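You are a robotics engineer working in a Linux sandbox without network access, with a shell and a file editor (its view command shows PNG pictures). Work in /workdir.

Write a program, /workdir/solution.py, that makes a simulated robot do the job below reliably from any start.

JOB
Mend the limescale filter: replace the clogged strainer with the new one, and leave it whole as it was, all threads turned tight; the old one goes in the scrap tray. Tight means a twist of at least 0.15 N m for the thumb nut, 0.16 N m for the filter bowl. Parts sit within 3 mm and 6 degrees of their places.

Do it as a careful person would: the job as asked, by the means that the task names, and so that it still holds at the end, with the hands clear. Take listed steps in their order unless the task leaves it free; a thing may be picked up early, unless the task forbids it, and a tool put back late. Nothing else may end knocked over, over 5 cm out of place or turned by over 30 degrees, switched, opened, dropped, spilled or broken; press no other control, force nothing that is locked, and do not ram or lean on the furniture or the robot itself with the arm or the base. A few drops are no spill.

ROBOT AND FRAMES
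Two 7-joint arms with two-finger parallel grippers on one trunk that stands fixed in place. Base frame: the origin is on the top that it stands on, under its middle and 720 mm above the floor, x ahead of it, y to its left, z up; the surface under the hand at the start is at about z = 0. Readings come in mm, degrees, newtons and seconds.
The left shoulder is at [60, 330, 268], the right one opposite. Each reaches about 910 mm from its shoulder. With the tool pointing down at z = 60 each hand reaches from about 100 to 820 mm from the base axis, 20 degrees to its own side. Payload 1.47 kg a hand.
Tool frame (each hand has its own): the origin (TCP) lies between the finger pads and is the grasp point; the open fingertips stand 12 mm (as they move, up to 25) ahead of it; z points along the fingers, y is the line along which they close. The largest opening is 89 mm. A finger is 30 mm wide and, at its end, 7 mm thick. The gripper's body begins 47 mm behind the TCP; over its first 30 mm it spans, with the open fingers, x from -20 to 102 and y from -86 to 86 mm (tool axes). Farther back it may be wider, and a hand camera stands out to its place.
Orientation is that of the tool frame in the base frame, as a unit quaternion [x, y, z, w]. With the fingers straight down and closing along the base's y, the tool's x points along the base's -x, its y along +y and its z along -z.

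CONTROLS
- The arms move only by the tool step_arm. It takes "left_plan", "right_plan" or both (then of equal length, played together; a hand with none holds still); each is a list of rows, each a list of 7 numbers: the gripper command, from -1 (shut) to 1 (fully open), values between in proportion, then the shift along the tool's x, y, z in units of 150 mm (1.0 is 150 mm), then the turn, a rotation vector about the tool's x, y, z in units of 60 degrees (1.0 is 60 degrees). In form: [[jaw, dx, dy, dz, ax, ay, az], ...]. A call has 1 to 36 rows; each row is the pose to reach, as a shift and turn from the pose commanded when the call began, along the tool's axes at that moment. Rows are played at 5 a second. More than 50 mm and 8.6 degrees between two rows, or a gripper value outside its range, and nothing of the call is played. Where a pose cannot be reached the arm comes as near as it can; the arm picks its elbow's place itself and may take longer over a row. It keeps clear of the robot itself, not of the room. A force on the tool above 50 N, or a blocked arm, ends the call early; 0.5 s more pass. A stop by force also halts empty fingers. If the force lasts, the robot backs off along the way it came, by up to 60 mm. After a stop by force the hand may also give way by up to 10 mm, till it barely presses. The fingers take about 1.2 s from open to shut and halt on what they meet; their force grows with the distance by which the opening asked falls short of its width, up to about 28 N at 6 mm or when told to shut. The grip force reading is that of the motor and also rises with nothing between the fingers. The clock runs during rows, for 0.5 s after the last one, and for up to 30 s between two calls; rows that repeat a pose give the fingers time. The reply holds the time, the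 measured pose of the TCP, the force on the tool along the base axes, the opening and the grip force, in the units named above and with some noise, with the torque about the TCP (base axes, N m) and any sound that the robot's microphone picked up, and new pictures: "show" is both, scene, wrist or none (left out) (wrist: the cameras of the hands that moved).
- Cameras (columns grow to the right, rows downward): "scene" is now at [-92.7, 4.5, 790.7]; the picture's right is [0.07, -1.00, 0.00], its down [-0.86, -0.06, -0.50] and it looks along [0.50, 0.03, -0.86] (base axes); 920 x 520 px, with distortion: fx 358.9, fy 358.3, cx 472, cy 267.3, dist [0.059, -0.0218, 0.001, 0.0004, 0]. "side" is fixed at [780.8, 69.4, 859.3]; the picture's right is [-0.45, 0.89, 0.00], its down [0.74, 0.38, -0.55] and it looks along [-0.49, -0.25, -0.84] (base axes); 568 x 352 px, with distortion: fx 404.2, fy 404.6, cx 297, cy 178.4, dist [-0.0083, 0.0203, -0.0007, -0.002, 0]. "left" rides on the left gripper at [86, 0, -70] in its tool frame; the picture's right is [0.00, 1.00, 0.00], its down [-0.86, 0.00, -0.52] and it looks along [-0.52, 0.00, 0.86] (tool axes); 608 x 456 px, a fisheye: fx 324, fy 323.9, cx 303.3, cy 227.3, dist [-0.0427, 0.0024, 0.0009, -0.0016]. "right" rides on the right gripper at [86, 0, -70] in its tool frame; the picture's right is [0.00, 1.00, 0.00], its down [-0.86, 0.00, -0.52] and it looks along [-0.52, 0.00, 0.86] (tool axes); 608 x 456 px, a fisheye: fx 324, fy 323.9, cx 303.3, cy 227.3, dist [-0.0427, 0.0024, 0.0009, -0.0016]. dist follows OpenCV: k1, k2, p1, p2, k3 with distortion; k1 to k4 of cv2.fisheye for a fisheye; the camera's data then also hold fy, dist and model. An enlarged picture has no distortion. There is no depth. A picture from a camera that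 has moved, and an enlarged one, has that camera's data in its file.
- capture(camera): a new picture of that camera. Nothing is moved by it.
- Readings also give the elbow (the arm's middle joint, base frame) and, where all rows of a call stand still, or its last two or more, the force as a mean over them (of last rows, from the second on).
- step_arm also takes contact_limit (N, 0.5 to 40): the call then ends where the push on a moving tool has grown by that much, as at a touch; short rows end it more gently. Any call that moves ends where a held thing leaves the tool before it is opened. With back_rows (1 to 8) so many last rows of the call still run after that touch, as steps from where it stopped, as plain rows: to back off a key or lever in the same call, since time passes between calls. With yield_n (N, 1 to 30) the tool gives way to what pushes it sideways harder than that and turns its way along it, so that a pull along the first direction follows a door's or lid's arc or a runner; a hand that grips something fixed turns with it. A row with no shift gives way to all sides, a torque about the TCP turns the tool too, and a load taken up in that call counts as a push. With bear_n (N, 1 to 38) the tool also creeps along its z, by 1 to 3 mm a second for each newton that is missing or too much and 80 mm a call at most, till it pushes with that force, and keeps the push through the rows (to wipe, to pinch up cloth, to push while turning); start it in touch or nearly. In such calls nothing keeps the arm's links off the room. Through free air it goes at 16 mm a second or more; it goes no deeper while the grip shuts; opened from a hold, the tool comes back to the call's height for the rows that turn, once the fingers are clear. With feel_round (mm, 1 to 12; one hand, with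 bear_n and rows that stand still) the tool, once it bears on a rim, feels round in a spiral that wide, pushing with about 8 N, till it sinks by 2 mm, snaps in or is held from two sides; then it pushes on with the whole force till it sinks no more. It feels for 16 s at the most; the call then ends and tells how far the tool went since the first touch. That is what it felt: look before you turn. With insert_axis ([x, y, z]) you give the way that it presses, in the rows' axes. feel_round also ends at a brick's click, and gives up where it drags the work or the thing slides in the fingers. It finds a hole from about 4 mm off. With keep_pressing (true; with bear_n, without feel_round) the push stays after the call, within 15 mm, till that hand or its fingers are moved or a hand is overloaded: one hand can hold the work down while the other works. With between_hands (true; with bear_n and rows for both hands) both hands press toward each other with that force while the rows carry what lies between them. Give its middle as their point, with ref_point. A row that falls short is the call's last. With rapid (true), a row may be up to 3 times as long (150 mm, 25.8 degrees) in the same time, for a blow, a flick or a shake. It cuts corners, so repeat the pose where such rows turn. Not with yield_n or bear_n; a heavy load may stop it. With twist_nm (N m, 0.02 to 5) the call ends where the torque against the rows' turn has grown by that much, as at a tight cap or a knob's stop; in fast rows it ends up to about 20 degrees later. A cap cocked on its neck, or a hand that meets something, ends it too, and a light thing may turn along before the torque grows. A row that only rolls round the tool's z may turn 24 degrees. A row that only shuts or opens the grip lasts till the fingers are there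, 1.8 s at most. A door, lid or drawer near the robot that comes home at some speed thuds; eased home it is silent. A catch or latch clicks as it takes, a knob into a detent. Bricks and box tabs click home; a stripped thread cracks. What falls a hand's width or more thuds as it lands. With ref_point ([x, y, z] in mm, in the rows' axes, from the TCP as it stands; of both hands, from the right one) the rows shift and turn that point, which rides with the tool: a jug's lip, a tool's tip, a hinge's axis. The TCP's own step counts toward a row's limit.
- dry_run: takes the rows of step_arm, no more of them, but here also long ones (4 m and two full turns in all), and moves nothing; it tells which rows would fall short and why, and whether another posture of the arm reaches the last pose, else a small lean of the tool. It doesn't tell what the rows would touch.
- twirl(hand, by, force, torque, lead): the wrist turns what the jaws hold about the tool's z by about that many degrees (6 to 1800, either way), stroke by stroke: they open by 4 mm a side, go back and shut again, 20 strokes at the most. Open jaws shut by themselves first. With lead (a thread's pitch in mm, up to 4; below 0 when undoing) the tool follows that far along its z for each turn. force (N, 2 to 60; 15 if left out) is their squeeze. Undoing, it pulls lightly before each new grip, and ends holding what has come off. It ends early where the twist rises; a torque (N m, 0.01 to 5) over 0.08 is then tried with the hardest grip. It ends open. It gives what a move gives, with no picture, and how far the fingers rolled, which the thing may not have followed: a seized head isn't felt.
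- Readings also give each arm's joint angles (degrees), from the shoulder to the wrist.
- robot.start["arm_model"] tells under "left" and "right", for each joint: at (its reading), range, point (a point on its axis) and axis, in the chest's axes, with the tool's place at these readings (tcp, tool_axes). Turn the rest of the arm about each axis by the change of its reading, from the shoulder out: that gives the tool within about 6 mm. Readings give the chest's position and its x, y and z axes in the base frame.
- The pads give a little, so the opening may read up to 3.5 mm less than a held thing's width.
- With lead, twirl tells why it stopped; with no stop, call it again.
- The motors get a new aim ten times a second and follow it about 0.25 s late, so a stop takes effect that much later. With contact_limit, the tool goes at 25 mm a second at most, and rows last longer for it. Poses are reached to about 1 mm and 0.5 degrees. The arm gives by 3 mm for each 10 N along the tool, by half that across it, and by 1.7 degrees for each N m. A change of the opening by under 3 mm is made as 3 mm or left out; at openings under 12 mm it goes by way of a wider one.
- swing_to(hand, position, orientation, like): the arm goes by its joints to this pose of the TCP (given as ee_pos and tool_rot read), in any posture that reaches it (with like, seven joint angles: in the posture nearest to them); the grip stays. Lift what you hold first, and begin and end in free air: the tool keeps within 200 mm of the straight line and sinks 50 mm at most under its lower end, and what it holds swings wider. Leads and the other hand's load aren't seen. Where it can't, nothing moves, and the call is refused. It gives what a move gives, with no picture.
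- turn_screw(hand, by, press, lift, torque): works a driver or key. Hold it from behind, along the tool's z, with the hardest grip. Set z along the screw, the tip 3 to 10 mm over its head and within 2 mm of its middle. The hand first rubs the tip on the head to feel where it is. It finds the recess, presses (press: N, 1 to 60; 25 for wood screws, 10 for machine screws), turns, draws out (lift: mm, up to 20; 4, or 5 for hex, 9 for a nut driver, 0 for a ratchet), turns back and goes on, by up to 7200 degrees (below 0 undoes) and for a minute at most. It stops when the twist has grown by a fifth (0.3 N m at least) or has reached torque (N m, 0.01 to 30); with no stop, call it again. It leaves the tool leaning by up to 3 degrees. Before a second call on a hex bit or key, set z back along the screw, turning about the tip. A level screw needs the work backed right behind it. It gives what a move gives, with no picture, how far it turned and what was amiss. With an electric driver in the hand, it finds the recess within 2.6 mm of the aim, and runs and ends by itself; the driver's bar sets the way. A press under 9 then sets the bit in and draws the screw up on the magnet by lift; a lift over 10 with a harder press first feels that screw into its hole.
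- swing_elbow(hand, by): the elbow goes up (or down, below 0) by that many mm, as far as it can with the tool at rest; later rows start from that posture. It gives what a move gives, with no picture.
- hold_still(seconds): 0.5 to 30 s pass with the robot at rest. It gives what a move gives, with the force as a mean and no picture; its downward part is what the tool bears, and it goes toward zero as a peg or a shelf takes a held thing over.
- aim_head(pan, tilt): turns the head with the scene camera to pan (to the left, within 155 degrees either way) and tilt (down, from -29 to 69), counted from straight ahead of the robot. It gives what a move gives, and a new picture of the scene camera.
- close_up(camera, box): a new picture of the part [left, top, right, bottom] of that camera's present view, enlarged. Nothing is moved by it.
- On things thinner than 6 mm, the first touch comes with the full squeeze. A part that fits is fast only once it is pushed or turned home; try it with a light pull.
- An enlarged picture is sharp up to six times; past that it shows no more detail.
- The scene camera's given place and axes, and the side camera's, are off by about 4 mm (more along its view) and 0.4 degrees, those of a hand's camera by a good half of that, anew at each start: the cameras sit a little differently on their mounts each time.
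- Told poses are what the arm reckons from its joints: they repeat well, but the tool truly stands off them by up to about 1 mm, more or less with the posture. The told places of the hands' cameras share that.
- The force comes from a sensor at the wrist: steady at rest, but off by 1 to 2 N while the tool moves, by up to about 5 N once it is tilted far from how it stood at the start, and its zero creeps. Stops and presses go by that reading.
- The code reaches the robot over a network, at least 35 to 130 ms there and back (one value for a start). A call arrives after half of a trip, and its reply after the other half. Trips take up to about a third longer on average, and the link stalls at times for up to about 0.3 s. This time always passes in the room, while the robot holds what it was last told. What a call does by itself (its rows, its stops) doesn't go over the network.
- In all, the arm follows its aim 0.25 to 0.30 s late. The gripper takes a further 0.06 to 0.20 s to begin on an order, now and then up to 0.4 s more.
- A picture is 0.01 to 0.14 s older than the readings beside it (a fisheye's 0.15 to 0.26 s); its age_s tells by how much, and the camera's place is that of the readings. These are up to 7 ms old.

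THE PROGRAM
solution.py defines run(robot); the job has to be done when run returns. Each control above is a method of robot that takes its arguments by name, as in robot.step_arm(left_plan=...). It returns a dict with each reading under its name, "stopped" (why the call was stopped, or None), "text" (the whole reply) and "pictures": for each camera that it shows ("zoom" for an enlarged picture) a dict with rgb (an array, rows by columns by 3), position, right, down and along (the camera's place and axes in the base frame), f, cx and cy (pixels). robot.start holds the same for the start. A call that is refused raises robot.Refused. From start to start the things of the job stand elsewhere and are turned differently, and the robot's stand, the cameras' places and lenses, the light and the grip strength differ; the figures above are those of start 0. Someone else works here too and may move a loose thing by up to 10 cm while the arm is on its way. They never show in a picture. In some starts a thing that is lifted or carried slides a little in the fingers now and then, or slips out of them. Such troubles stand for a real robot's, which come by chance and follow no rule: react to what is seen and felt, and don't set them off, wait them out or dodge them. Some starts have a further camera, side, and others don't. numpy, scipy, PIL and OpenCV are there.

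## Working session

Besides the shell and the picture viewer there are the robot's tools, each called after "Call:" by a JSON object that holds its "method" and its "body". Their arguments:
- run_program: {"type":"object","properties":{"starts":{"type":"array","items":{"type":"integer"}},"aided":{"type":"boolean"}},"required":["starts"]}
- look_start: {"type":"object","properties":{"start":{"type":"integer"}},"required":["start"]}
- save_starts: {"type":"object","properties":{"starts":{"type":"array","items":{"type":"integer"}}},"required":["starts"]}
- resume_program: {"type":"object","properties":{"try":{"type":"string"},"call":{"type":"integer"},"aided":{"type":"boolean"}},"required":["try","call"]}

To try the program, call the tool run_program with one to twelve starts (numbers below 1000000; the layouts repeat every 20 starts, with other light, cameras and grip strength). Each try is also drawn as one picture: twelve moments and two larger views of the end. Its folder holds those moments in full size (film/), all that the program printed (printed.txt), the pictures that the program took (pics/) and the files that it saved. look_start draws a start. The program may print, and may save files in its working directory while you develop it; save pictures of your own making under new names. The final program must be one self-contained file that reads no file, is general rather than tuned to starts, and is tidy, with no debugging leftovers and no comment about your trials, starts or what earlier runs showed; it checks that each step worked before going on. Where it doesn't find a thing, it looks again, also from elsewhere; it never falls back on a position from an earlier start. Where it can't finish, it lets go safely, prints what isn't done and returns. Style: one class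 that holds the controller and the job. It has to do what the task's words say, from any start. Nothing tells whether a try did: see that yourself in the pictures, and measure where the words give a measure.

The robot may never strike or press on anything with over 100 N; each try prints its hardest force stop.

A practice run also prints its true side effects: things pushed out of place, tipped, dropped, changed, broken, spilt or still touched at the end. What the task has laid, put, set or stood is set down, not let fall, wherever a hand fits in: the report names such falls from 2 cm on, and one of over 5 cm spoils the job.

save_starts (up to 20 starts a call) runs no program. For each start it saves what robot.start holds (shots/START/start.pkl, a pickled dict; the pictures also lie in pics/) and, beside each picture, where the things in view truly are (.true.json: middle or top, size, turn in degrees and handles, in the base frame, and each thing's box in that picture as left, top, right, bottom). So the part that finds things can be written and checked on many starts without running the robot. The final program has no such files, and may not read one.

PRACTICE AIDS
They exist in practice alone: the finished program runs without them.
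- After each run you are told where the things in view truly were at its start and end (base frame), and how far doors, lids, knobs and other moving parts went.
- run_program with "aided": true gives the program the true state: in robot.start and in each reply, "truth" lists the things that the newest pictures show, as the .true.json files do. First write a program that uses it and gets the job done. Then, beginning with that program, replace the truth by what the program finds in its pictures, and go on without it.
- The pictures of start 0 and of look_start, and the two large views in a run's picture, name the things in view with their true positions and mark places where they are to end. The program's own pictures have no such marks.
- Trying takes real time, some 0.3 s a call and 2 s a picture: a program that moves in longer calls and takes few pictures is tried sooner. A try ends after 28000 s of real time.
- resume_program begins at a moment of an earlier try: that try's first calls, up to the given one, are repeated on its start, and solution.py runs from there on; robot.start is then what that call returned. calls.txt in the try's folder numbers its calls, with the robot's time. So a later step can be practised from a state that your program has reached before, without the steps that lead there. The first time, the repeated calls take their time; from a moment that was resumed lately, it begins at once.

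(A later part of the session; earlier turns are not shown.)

```bash
cd /workdir; python dev/sum.py 017 | grep -v -E 'MOVED new strainer.*refit new'; grep -c 'it sank' runs/017*/log.txt | cut -d: -f2 | tr '\n' ' '
```

```text
== runs/017_start4
   24 CAL right [-1.9,1.,1.3,-0.,-0.1,-0.] 99.94 [365.2,-114.4,0.] | calibrate t12
   229 TROUBLE RuntimeError('the new strainer is not in its seat') | refit new strain
   444 TROUBLE RuntimeError('the filter bowl does not get tight') | refit filter bow
   446 MOVED filter head [365.,-114.,60.,-62.,0.] [361.,-121.,139.,-53.,1.] | refit filter bow
   446 MOVED new strainer [366.,-115.,45.,-107.,0.] [361.,-122.,124.,-98.,1.] | refit filter bow
   446 MOVED spacer disc [366.,-114.,60.,-137.,0.] [361.,-121.,139.,-128.,1.] | refit filter bow
   446 MOVED carbon cartridge [366.,-114.,75.,-62.,0.] [362.,-121.,154.,-53.,1.] | refit filter bow
   446 MOVED softener cartridge [366.,-114.,97.,-62.,0.] [361.,-121.,176.,-53.,1.] | refit filter bow
   446 MOVED thumb nut [365.,-114.,114.,99.,0.] [361.,-121.,193.,108.,1.] | refit filter bow
   447 MOVED filter head [361.,-121.,139.,-53.,1.] [361.,-120.,143.,-53.,1.] | refit filter bow
   447 MOVED new strainer [361.,-122.,124.,-98.,1.] [362.,-120.,128.,-98.,1.] | refit filter bow
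   447 MOVED spacer disc [361.,-121.,139.,-128.,1.] [362.,-120.,143.,-128.,1.] | refit filter bow
   447 MOVED carbon cartridge [362.,-121.,154.,-53.,1.] [362.,-120.,158.,-53.,1.] | refit filter bow
   447 MOVED softener cartridge [361.,-121.,176.,-53.,1.] [362.,-120.,180.,-53.,1.] | refit filter bow
   447 MOVED thumb nut [361.,-121.,193.,108.,1.] [362.,-120.,197.,108.,1.] | refit filter bow
   448 MOVED filter head [361.,-120.,143.,-53.,1.] [361.,-121.,164.,-53.,1.] | refit filter bow
   448 MOVED new strainer [362.,-120.,128.,-98.,1.] [361.,-121.,149.,-98.,1.] | refit filter bow
   448 MOVED spacer disc [362.,-120.,143.,-128.,1.] [362.,-121.,164.,-128.,1.] | refit filter bow
   448 MOVED carbon cartridge [362.,-120.,158.,-53.,1.] [362.,-120.,179.,-53.,1.] | refit filter bow
   448 MOVED softener cartridge [362.,-120.,180.,-53.,1.] [361.,-121.,201.,-53.,1.] | refit filter bow
   448 MOVED thumb nut [362.,-120.,197.,108.,1.] [361.,-121.,218.,108.,1.] | refit filter bow
   450 MOVED filter head [361.,-121.,164.,-53.,1.] [345.,-339.,66.,-105.,0.] | refit filter bow
   450 MOVED new strainer [361.,-121.,149.,-98.,1.] [345.,-340.,51.,-149.,0.] | refit filter bow
   450 MOVED spacer disc [362.,-121.,164.,-128.,1.] [345.,-340.,66.,180.,0.] | refit filter bow
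   450 MOVED carbon cartridge [362.,-120.,179.,-53.,1.] [345.,-340.,81.,-105.,0.] | refit filter bow
   450 MOVED softener cartridge [361.,-121.,201.,-53.,1.] [345.,-339.,103.,-105.,0.] | refit filter bow
   450 MOVED thumb nut [361.,-121.,218.,108.,1.] [345.,-339.,120.,56.,0.] | refit filter bow
   453 MOVED filter head [345.,-339.,66.,-105.,0.] [348.,-340.,61.,-105.,1.] | refit filter bow
   453 MOVED new strainer [345.,-340.,51.,-149.,0.] [348.,-341.,46.,-150.,1.] | refit filter bow
   453 MOVED spacer disc [345.,-340.,66.,180.,0.] [348.,-341.,61.,180.,1.] | refit filter bow
   453 MOVED carbon cartridge [345.,-340.,81.,-105.,0.] [349.,-340.,76.,-105.,1.] | refit filter bow
   453 MOVED softener cartridge [345.,-339.,103.,-105.,0.] [349.,-340.,98.,-105.,1.] | refit filter bow
   453 MOVED thumb nut [345.,-339.,120.,56.,0.] [349.,-340.,115.,56.,1.] | refit filter bow
   454 MOVED filter head [348.,-340.,61.,-105.,1.] [345.,-341.,133.,-105.,0.] | refit filter bow
   454 MOVED new strainer [348.,-341.,46.,-150.,1.] [345.,-341.,118.,-150.,0.] | refit filter bow
   454 MOVED spacer disc [348.,-341.,61.,180.,1.] [345.,-341.,133.,180.,0.] | refit filter bow
   454 MOVED carbon cartridge [349.,-340.,76.,-105.,1.] [346.,-341.,148.,-105.,0.] | refit filter bow
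   454 MOVED softener cartridge [349.,-340.,98.,-105.,1.] [345.,-340.,170.,-105.,0.] | refit filter bow
   454 MOVED thumb nut [349.,-340.,115.,56.,1.] [345.,-341.,187.,56.,0.] | refit filter bow
   455 MOVED filter head [345.,-341.,133.,-105.,0.] [344.,-340.,156.,-105.,0.] | refit filter bow
   455 MOVED new strainer [345.,-341.,118.,-150.,0.] [344.,-341.,142.,-150.,0.] | refit filter bow
   455 MOVED spacer disc [345.,-341.,133.,180.,0.] [345.,-341.,157.,180.,0.] | refit filter bow
   455 MOVED carbon cartridge [346.,-341.,148.,-105.,0.] [345.,-341.,172.,-105.,0.] | refit filter bow
   455 MOVED softener cartridge [345.,-340.,170.,-105.,0.] [345.,-340.,194.,-105.,0.] | refit filter bow
   455 MOVED thumb nut [345.,-341.,187.,56.,0.] [345.,-340.,211.,56.,0.] | refit filter bow
   457 MOVED filter head [344.,-340.,156.,-105.,0.] [375.,-395.,63.,-114.,0.] | refit filter bow
   457 MOVED new strainer [344.,-341.,142.,-150.,0.] [375.,-396.,49.,-159.,0.] | refit filter bow
   457 MOVED spacer disc [345.,-341.,157.,180.,0.] [376.,-396.,64.,170.,0.] | refit filter bow
   457 MOVED carbon cartridge [345.,-341.,172.,-105.,0.] [376.,-396.,79.,-114.,0.] | refit filter bow
   457 MOVED softener cartridge [345.,-340.,194.,-105.,0.] [376.,-395.,100.,-115.,0.] | refit filter bow
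   457 MOVED thumb nut [345.,-340.,211.,56.,0.] [375.,-395.,117.,47.,0.] | refit filter bow
   460 MOVED filter head [375.,-395.,63.,-114.,0.] [378.,-396.,61.,-114.,1.] | refit filter bow
   460 MOVED new strainer [375.,-396.,49.,-159.,0.] [377.,-396.,46.,-159.,1.] | refit filter bow
   460 MOVED spacer disc [376.,-396.,64.,170.,0.] [378.,-396.,61.,170.,1.] | refit filter bow
   460 MOVED carbon cartridge [376.,-396.,79.,-114.,0.] [379.,-396.,76.,-114.,1.] | refit filter bow
   460 MOVED softener cartridge [376.,-395.,100.,-115.,0.] [379.,-396.,98.,-115.,1.] | refit filter bow
   460 MOVED thumb nut [375.,-395.,117.,47.,0.] [379.,-396.,115.,47.,1.] | refit filter bow
   461 MOVED filter head [378.,-396.,61.,-114.,1.] [375.,-394.,133.,-114.,1.] | refit filter bow
   461 MOVED new strainer [377.,-396.,46.,-159.,1.] [374.,-395.,119.,-159.,1.] | refit filter bow
   461 MOVED spacer disc [378.,-396.,61.,170.,1.] [375.,-395.,133.,170.,1.] | refit filter bow
   461 MOVED carbon cartridge [379.,-396.,76.,-114.,1.] [375.,-395.,148.,-114.,1.] | refit filter bow
   461 MOVED softener cartridge [379.,-396.,98.,-115.,1.] [375.,-394.,170.,-115.,1.] | refit filter bow
   461 MOVED thumb nut [379.,-396.,115.,47.,1.] [375.,-395.,187.,47.,1.] | refit filter bow
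   462 MOVED filter head [375.,-394.,133.,-114.,1.] [374.,-394.,157.,-114.,1.] | refit filter bow
   462 MOVED new strainer [374.,-395.,119.,-159.,1.] [374.,-395.,142.,-159.,1.] | refit filter bow
   462 MOVED spacer disc [375.,-395.,133.,170.,1.] [375.,-395.,157.,170.,1.] | refit filter bow
   462 MOVED carbon cartridge [375.,-395.,148.,-114.,1.] [375.,-395.,172.,-114.,1.] | refit filter bow
   462 MOVED softener cartridge [375.,-394.,170.,-115.,1.] [375.,-394.,194.,-115.,1.] | refit filter bow
   462 MOVED thumb nut [375.,-395.,187.,47.,1.] [375.,-395.,211.,47.,1.] | refit filter bow
   464 MOVED filter head [374.,-394.,157.,-114.,1.] [645.,-210.,65.,-91.,0.] | refit filter bow
   464 MOVED new strainer [374.,-395.,142.,-159.,1.] [645.,-211.,50.,-136.,0.] | refit filter bow
   464 MOVED spacer disc [375.,-395.,157.,170.,1.] [645.,-210.,65.,-166.,0.] | refit filter bow
   464 MOVED carbon cartridge [375.,-395.,172.,-114.,1.] [645.,-210.,80.,-91.,0.] | refit filter bow
   464 MOVED softener cartridge [375.,-394.,194.,-115.,1.] [645.,-210.,102.,-91.,0.] | refit filter bow
   464 MOVED thumb nut [375.,-395.,211.,47.,1.] [645.,-210.,119.,70.,0.] | refit filter bow
   467 MOVED filter head [645.,-210.,65.,-91.,0.] [647.,-211.,60.,-91.,0.] | refit filter bow
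   467 MOVED new strainer [645.,-211.,50.,-136.,0.] [647.,-211.,45.,-136.,0.] | refit filter bow
   467 MOVED spacer disc [645.,-210.,65.,-166.,0.] [648.,-211.,60.,-166.,0.] | refit filter bow
   467 MOVED carbon cartridge [645.,-210.,80.,-91.,0.] [648.,-211.,75.,-91.,0.] | refit filter bow
   467 MOVED softener cartridge [645.,-210.,102.,-91.,0.] [648.,-210.,97.,-92.,0.] | refit filter bow
   467 MOVED thumb nut [645.,-210.,119.,70.,0.] [647.,-211.,114.,70.,0.] | refit filter bow
   thumb nut:0.30,0.23,0.38
   END  t712 head [ 647. -211.  -91.] z [45.0, 60.0, 75.0, 97.0, 114.0, 89.0] yaw nut/bowl [161, -103] old [ 1. -1. 11.]
== runs/017_start6
   25 CAL right [-1.3,2.4,1.,-0.1,-0.1,-0.] 98.16 [233.1,133.1,0.] | calibrate t16
   227 TROUBLE RuntimeError('the new strainer is not in its seat') | refit new strain
   thumb nut:0.24,0.32,0.37 filter bowl:0.04,0.02,0.02,0.05,0.03,0.03,0.28,0.31
   END  t600 head [233. 133. -97.] z [45.0, 60.0, 75.0, 97.0, 114.0, 84.0] yaw nut/bowl [-177, 107] old [ 1.  1. 11.]
== runs/017_start7
   24 CAL right [-3.3,0.2,3.6,-0.4,-0.1,0.] 99.96 [325.4,-33.8,0.] | calibrate t11
   thumb nut:0.36 filter bowl:0.25,0.27
   END  t567 head [325. -34. -28.] z [45.0, 60.0, 75.0, 97.0, 114.0, 84.0] yaw nut/bowl [124, 111] old [ 0.  0. 11.]
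== runs/017_start8
   25 CAL right [-1.6,1.7,-0.2,0.1,-0.,-0.] 98.25 [231.8,139.3,0.] | calibrate t16
   230 TROUBLE RuntimeError('the new strainer is not in its seat') | refit new strain
   254 TROUBLE RuntimeError('the new strainer is not in its seat') | refit new strain
   278 TROUBLE RuntimeError('the new strainer is not in its seat') | refit new strain
   302 TROUBLE RuntimeError('the new strainer is not in its seat') | refit new strain
   326 TROUBLE RuntimeError('the new strainer is not in its seat') | refit new strain
   350 TROUBLE RuntimeError('the new strainer is not in its seat') | refit new strain
  
   END  t474 head [231. 139. -99.] z [45.0, 4.0, 11.0, 11.0, 6.0, 58.0] yaw nut/bowl [138, 86] old [ 2.  2. 11.]
== runs/017_start12
   24 CAL right [-1.2,-2.,1.4,0.,-0.1,0.] 100.55 [381.,-80.,0.] | calibrate t12
   414 MOVED filter head [381.,-80.,60.,-69.,0.] [382.,-86.,60.,-67.,0.] | refit filter bow
   414 MOVED new strainer [381.,-80.,45.,-82.,0.] [383.,-86.,45.,-80.,0.] | refit filter bow
   414 MOVED spacer disc [381.,-80.,60.,-69.,0.] [383.,-86.,60.,-67.,0.] | refit filter bow
   414 MOVED carbon cartridge [381.,-80.,75.,-69.,0.] [383.,-86.,75.,-67.,0.] | refit filter bow
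   414 MOVED softener cartridge [381.,-80.,97.,-69.,0.] [383.,-87.,97.,-67.,0.] | refit filter bow
   414 MOVED thumb nut [381.,-80.,114.,114.,0.] [383.,-86.,114.,116.,0.] | refit filter bow
   415 MOVED filter head [382.,-86.,60.,-67.,0.] [385.,-84.,60.,-70.,1.] | refit filter bow
   416 MOVED softener cartridge [383.,-87.,97.,-67.,0.] [385.,-84.,97.,-70.,0.] | refit filter bow
   426 MOVED filter head [385.,-84.,60.,-70.,1.] [384.,-87.,61.,-68.,1.] | refit filter bow
   426 MOVED softener cartridge [385.,-84.,97.,-70.,0.] [385.,-88.,98.,-68.,1.] | refit filter bow
   426 TROUBLE RuntimeError('the fingers missed the filter bowl') | refit filter bow
   440 MOVED filter head [384.,-87.,61.,-68.,1.] [385.,-83.,60.,-66.,0.] | refit filter bow
   440 MOVED new strainer [383.,-86.,45.,-80.,0.] [385.,-83.,45.,-79.,0.] | refit filter bow
   440 MOVED spacer disc [383.,-86.,60.,-67.,0.] [385.,-82.,60.,-66.,0.] | refit filter bow
   440 MOVED carbon cartridge [383.,-86.,75.,-67.,0.] [385.,-82.,75.,-66.,0.] | refit filter bow
   440 MOVED softener cartridge [385.,-88.,98.,-68.,1.] [385.,-83.,97.,-66.,0.] | refit filter bow
   440 MOVED thumb nut [383.,-86.,114.,116.,0.] [385.,-83.,114.,117.,0.] | refit filter bow
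   442 MOVED filter bowl [381.,-82.,92.,99.,4.] [385.,-83.,90.,99.,0.] | refit filter bow
   454 TROUBLE RuntimeError('the filter bowl sits askew in the fingers') | refit filter bow
   457 SLIDE filter bowl [-2.5,0.1,75.7,-2.4] | refit filter bow
   thumb nut:0.23,0.26,0.39 filter bowl:0.28,0.28
   END  t739 head [385. -83. -66.] z [45.0, 60.0, 75.0, 97.0, 114.0, 84.0] yaw nut/bowl [-177, 92] old [-1.  2. 11.]
== runs/017_start16
   24 CAL right [-0.2,1.5,2.,0.2,-0.,-0.] 99.23 [345.5,-1.7,0.] | calibrate t12
   thumb nut:0.29,0.39 filter bowl:0.27,0.29
   END  t572 head [346.  -2. -46.] z [45.0, 60.0, 75.0, 97.0, 114.0, 84.0] yaw nut/bowl [134, 110] old [ 0.  1. 11.]
== runs/017_start17
   24 CAL right [-0.1,2.1,-1.9,-0.,0.,-0.] 99.51 [405.3,-50.2,0.] | calibrate t11
   61 SLIDE filter bowl [1.4,0.4,74.1,0.8] | lay_aside filter
   228 MOVED spacer disc [216.,-105.,4.,-51.,0.] [273.,-50.,4.,-48.,0.] | refit spacer dis
   230 MOVED spacer disc [273.,-50.,4.,-48.,0.] [285.,-39.,4.,-49.,0.] | refit spacer dis
   thumb nut:0.29,0.19,0.24,0.13,0.07,0.21 filter bowl:0.27,0.29
   END  t577 head [405. -50. -97.] z [45.0, 60.0, 75.0, 97.0, 114.0, 84.0] yaw nut/bowl [142, 106] old [-2.  2. 11.]
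== runs/017_start18
   24 CAL right [-1.3,0.,-2.,0.1,-0.,-0.] 99.84 [386.,-101.6,0.] | calibrate t12
   251 TROUBLE RuntimeError('the spacer disc is not in its seat') | refit spacer dis
   thumb nut:0.20,0.18,0.10,0.13,0.18,0.30 filter bowl:0.28,0.29
   END  t601 head [ 386. -102.  -15.] z [45.0, 60.0, 75.0, 97.0, 114.0, 84.0] yaw nut/bowl [-139, 108] old [ 1.  1. 11.]
== runs/017_start19
   24 CAL left [-0.6,2.8,1.9,-0.1,-0.,-0.] 99.49 [302.3,-77.5,0.] | calibrate t11
   361 MOVED filter bowl [179.,35.,58.,44.,0.] [244.,28.,62.,43.,7.] | refit filter bow
   362 MOVED filter bowl [244.,28.,62.,43.,7.] [256.,26.,61.,43.,5.] | refit filter bow
   363 MOVED filter bowl [256.,26.,61.,43.,5.] [250.,27.,58.,43.,1.] | refit filter bow
   451 TROUBLE RuntimeError('the filter bowl does not get tight') | refit filter bow
   453 MOVED filter head [301.,-77.,60.,-52.,0.] [294.,-74.,148.,-61.,1.] | refit filter bow
   453 MOVED new strainer [302.,-78.,45.,-119.,0.] [294.,-74.,133.,-129.,1.] | refit filter bow
   453 MOVED spacer disc [302.,-78.,60.,-52.,0.] [294.,-75.,148.,-62.,1.] | refit filter bow
   453 MOVED carbon cartridge [302.,-78.,75.,-143.,0.] [294.,-75.,163.,-152.,1.] | refit filter bow
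   453 MOVED softener cartridge [301.,-77.,97.,-58.,0.] [294.,-74.,185.,-67.,1.] | refit filter bow
   453 MOVED thumb nut [301.,-77.,114.,170.,0.] [295.,-75.,202.,160.,1.] | refit filter bow
   454 MOVED filter head [294.,-74.,148.,-61.,1.] [297.,-74.,151.,-61.,1.] | refit filter bow
   454 MOVED new strainer [294.,-74.,133.,-129.,1.] [297.,-74.,136.,-129.,1.] | refit filter bow
   454 MOVED spacer disc [294.,-75.,148.,-62.,1.] [297.,-74.,151.,-62.,1.] | refit filter bow
   454 MOVED carbon cartridge [294.,-75.,163.,-152.,1.] [296.,-75.,166.,-152.,1.] | refit filter bow
   454 MOVED softener cartridge [294.,-74.,185.,-67.,1.] [296.,-74.,188.,-67.,1.] | refit filter bow
   454 MOVED thumb nut [295.,-75.,202.,160.,1.] [296.,-74.,205.,160.,1.] | refit filter bow
   455 MOVED filter head [297.,-74.,151.,-61.,1.] [296.,-74.,163.,-61.,1.] | refit filter bow
   455 MOVED new strainer [297.,-74.,136.,-129.,1.] [297.,-74.,148.,-129.,1.] | refit filter bow
   455 MOVED spacer disc [297.,-74.,151.,-62.,1.] [297.,-74.,163.,-62.,1.] | refit filter bow
   455 MOVED carbon cartridge [296.,-75.,166.,-152.,1.] [296.,-75.,178.,-152.,1.] | refit filter bow
   455 MOVED softener cartridge [296.,-74.,188.,-67.,1.] [296.,-74.,200.,-67.,1.] | refit filter bow
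   455 MOVED thumb nut [296.,-74.,205.,160.,1.] [296.,-75.,217.,160.,1.] | refit filter bow
   457 MOVED filter head [296.,-74.,163.,-61.,1.] [375.,301.,66.,-22.,1.] | refit filter bow
   457 MOVED new strainer [297.,-74.,148.,-129.,1.] [375.,302.,51.,-90.,1.] | refit filter bow
   457 MOVED spacer disc [297.,-74.,163.,-62.,1.] [376.,301.,66.,-23.,1.] | refit filter bow
   457 MOVED carbon cartridge [296.,-75.,178.,-152.,1.] [376.,301.,81.,-113.,1.] | refit filter bow
   457 MOVED softener cartridge [296.,-74.,200.,-67.,1.] [375.,301.,103.,-28.,1.] | refit filter bow
   457 MOVED thumb nut [296.,-75.,217.,160.,1.] [375.,301.,120.,-160.,1.] | refit filter bow
   460 MOVED filter head [375.,301.,66.,-22.,1.] [378.,304.,60.,-24.,0.] | refit filter bow
   460 MOVED new strainer [375.,302.,51.,-90.,1.] [379.,303.,45.,-92.,0.] | refit filter bow
   460 MOVED spacer disc [376.,301.,66.,-23.,1.] [379.,303.,60.,-25.,0.] | refit filter bow
   460 MOVED carbon cartridge [376.,301.,81.,-113.,1.] [379.,303.,75.,-115.,0.] | refit filter bow
   460 MOVED softener cartridge [375.,301.,103.,-28.,1.] [378.,304.,97.,-30.,0.] | refit filter bow
   460 MOVED thumb nut [375.,301.,120.,-160.,1.] [379.,304.,114.,-163.,0.] | refit filter bow
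   461 MOVED filter head [378.,304.,60.,-24.,0.] [374.,301.,138.,-25.,0.] | refit filter bow
   461 MOVED new strainer [379.,303.,45.,-92.,0.] [374.,301.,123.,-93.,0.] | refit filter bow
   461 MOVED spacer disc [379.,303.,60.,-25.,0.] [374.,301.,138.,-26.,0.] | refit filter bow
   461 MOVED carbon cartridge [379.,303.,75.,-115.,0.] [374.,301.,153.,-116.,0.] | refit filter bow
   461 MOVED softener cartridge [378.,304.,97.,-30.,0.] [373.,301.,175.,-31.,0.] | refit filter bow
   461 MOVED thumb nut [379.,304.,114.,-163.,0.] [374.,301.,192.,-164.,0.] | refit filter bow
   462 MOVED filter head [374.,301.,138.,-25.,0.] [374.,301.,158.,-25.,0.] | refit filter bow
   462 MOVED new strainer [374.,301.,123.,-93.,0.] [374.,301.,143.,-93.,0.] | refit filter bow
   462 MOVED spacer disc [374.,301.,138.,-26.,0.] [375.,301.,158.,-26.,0.] | refit filter bow
   462 MOVED carbon cartridge [374.,301.,153.,-116.,0.] [375.,301.,173.,-116.,0.] | refit filter bow
   462 MOVED softener cartridge [373.,301.,175.,-31.,0.] [374.,301.,195.,-31.,0.] | refit filter bow
   462 MOVED thumb nut [374.,301.,192.,-164.,0.] [374.,301.,212.,-164.,0.] | refit filter bow
   464 MOVED filter head [374.,301.,158.,-25.,0.] [434.,314.,65.,-22.,0.] | refit filter bow
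   464 MOVED new strainer [374.,301.,143.,-93.,0.] [434.,314.,50.,-90.,0.] | refit filter bow
   464 MOVED spacer disc [375.,301.,158.,-26.,0.] [435.,314.,65.,-23.,0.] | refit filter bow
   464 MOVED carbon cartridge [375.,301.,173.,-116.,0.] [434.,314.,80.,-113.,0.] | refit filter bow
   464 MOVED softener cartridge [374.,301.,195.,-31.,0.] [433.,315.,102.,-28.,0.] | refit filter bow
   464 MOVED thumb nut [374.,301.,212.,-164.,0.] [434.,315.,119.,-161.,0.] | refit filter bow
   467 MOVED filter head [434.,314.,65.,-22.,0.] [437.,314.,60.,-22.,0.] | refit filter bow
   467 MOVED new strainer [434.,314.,50.,-90.,0.] [437.,314.,45.,-90.,0.] | refit filter bow
   467 MOVED spacer disc [435.,314.,65.,-23.,0.] [438.,314.,60.,-23.,0.] | refit filter bow
   467 MOVED carbon cartridge [434.,314.,80.,-113.,0.] [437.,314.,75.,-113.,0.] | refit filter bow
   467 MOVED softener cartridge [433.,315.,102.,-28.,0.] [436.,314.,97.,-28.,0.] | refit filter bow
   467 MOVED thumb nut [434.,315.,119.,-161.,0.] [437.,314.,114.,-161.,0.] | refit filter bow
   468 MOVED filter head [437.,314.,60.,-22.,0.] [434.,315.,137.,-22.,1.] | refit filter bow
   468 MOVED new strainer [437.,314.,45.,-90.,0.] [434.,314.,122.,-90.,1.] | refit filter bow
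   468 MOVED spacer disc [438.,314.,60.,-23.,0.] [435.,314.,137.,-23.,1.] | refit filter bow
   468 MOVED carbon cartridge [437.,314.,75.,-113.,0.] [434.,314.,152.,-113.,1.] | refit filter bow
   468 MOVED softener cartridge [436.,314.,97.,-28.,0.] [434.,315.,174.,-28.,1.] | refit filter bow
   468 MOVED thumb nut [437.,314.,114.,-161.,0.] [434.,315.,191.,-161.,1.] | refit filter bow
   469 MOVED filter head [434.,315.,137.,-22.,1.] [434.,314.,158.,-23.,0.] | refit filter bow
   469 MOVED new strainer [434.,314.,122.,-90.,1.] [434.,314.,143.,-90.,0.] | refit filter bow
   469 MOVED spacer disc [435.,314.,137.,-23.,1.] [435.,314.,158.,-23.,0.] | refit filter bow
   469 MOVED carbon cartridge [434.,314.,152.,-113.,1.] [435.,314.,173.,-113.,0.] | refit filter bow
   469 MOVED softener cartridge [434.,315.,174.,-28.,1.] [434.,314.,195.,-29.,0.] | refit filter bow
   469 MOVED thumb nut [434.,315.,191.,-161.,1.] [435.,314.,212.,-161.,0.] | refit filter bow
   471 MOVED filter head [434.,314.,158.,-23.,0.] [364.,360.,65.,-14.,0.] | refit filter bow
   471 MOVED new strainer [434.,314.,143.,-90.,0.] [364.,360.,50.,-82.,0.] | refit filter bow
   471 MOVED spacer disc [435.,314.,158.,-23.,0.] [365.,360.,65.,-15.,0.] | refit filter bow
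   471 MOVED carbon cartridge [435.,314.,173.,-113.,0.] [364.,359.,80.,-105.,0.] | refit filter bow
   471 MOVED softener cartridge [434.,314.,195.,-29.,0.] [364.,360.,102.,-20.,0.] | refit filter bow
   471 MOVED thumb nut [435.,314.,212.,-161.,0.] [364.,360.,119.,-153.,0.] | refit filter bow
   474 MOVED filter head [364.,360.,65.,-14.,0.] [367.,361.,60.,-15.,0.] | refit filter bow
   474 MOVED new strainer [364.,360.,50.,-82.,0.] [368.,361.,45.,-83.,0.] | refit filter bow
   474 MOVED spacer disc [365.,360.,65.,-15.,0.] [368.,361.,60.,-16.,0.] | refit filter bow
   474 MOVED carbon cartridge [364.,359.,80.,-105.,0.] [368.,361.,75.,-106.,0.] | refit filter bow
   474 MOVED softener cartridge [364.,360.,102.,-20.,0.] [367.,361.,97.,-21.,0.] | refit filter bow
   474 MOVED thumb nut [364.,360.,119.,-153.,0.] [367.,361.,114.,-154.,0.] | refit filter bow
   thumb nut:0.29,0.35
   END  t740 head [367. 361. -15.] z [45.0, 60.0, 75.0, 97.0, 114.0, 88.0] yaw nut/bowl [-139, 49] old [-1.  0. 11.]
== runs/017_start20
   24 CAL right [-2.9,0.4,1.3,0.1,-0.1,-0.] 99.81 [406.4,-92.3,0.] | calibrate t11
   229 TROUBLE RuntimeError('the new strainer is not in its seat') | refit new strain
   253 TROUBLE RuntimeError('the new strainer is not in its seat') | refit new strain
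   277 TROUBLE RuntimeError('the new strainer is not in its seat') | refit new strain
   321 TROUBLE RuntimeError('the carbon cartridge is not in its seat') | refit carbon car
   374 MOVED thumb nut [451.,30.,6.,81.,0.] [452.,23.,6.,74.,0.] | refit thumb nut
   374 TROUBLE RuntimeError('the thumb nut slipped out of the fingers') | refit thumb nut
   387 SLIDE thumb nut [-0.8,-0.2,25.3,11.8] | refit thumb nut
   389 TROUBLE RuntimeError('the thumb nut sits askew in the fingers') | refit thumb nut
   392 SLIDE thumb nut [-0.7,0.4,25.2,-11.5] | refit thumb nut
   thumb nut:0.37 filter bowl:0.26,0.28
   END  t732 head [407. -93. -92.] z [45.0, 60.0, 75.0, 97.0, 114.0, 84.0] yaw nut/bowl [12, 112] old [ 0.  2. 11.]
== runs/017_start23
   24 CAL right [-0.4,-0.4,-3.1,-0.4,0.,0.] 99.34 [372.7,-112.7,0.] | calibrate t12
   57 SLIDE filter bowl [0.2,-0.4,75.8,-0.1] | lay_aside filter
   277 SLIDE softener cartridge [1.2,-0.1,18.8,12.] | refit softener c
   279 TROUBLE RuntimeError('the softener cartridge sits askew in the fingers') | refit softener c
   282 SLIDE softener cartridge [0.7,-0.,19.2,-11.3] | refit softener c
   397 MOVED filter bowl [325.,-284.,83.,46.,0.] [440.,-189.,31.,131.,89.] | refit filter bow
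   397 TROUBLE RuntimeError('the filter bowl slipped out of the fingers') | refit filter bow
   436 TROUBLE RuntimeError('the filter bowl is not in sight') | refit filter bow
   474 TROUBLE RuntimeError('the filter bowl is not in sight') | refit filter bow
   512 TROUBLE RuntimeError('the filter bowl is not in sight') | refit filter bow
   550 TROUBLE RuntimeError('the filter bowl is not in sight') | refit filter bow
   588 TROUBLE RuntimeError('the filter bowl is not in sight') | refit filter bow
   thumb nut:0.31,0.39
   END  t813 head [ 373. -113.  -32.] z [45.0, 60.0, 75.0, 97.0, 114.0, 30.0] yaw nut/bowl [162, 162] old [ 0.  1. 11.]
== runs/017_start31
   24 CAL right [2.3,2.,-1.3,-0.1,0.1,-0.] 99.88 [313.2,-90.2,0.] | calibrate t11
   thumb nut:0.20,0.19,0.16,0.13,0.25,0.32 filter bowl:0.25,0.26
   END  t566 head [313. -91. -55.] z [45.0, 60.0, 75.0, 97.0, 114.0, 84.0] yaw nut/bowl [166, 113] old [ 0.  0. 11.]
0 0 0 1 1 1 1 0 0 1 0 0 
```

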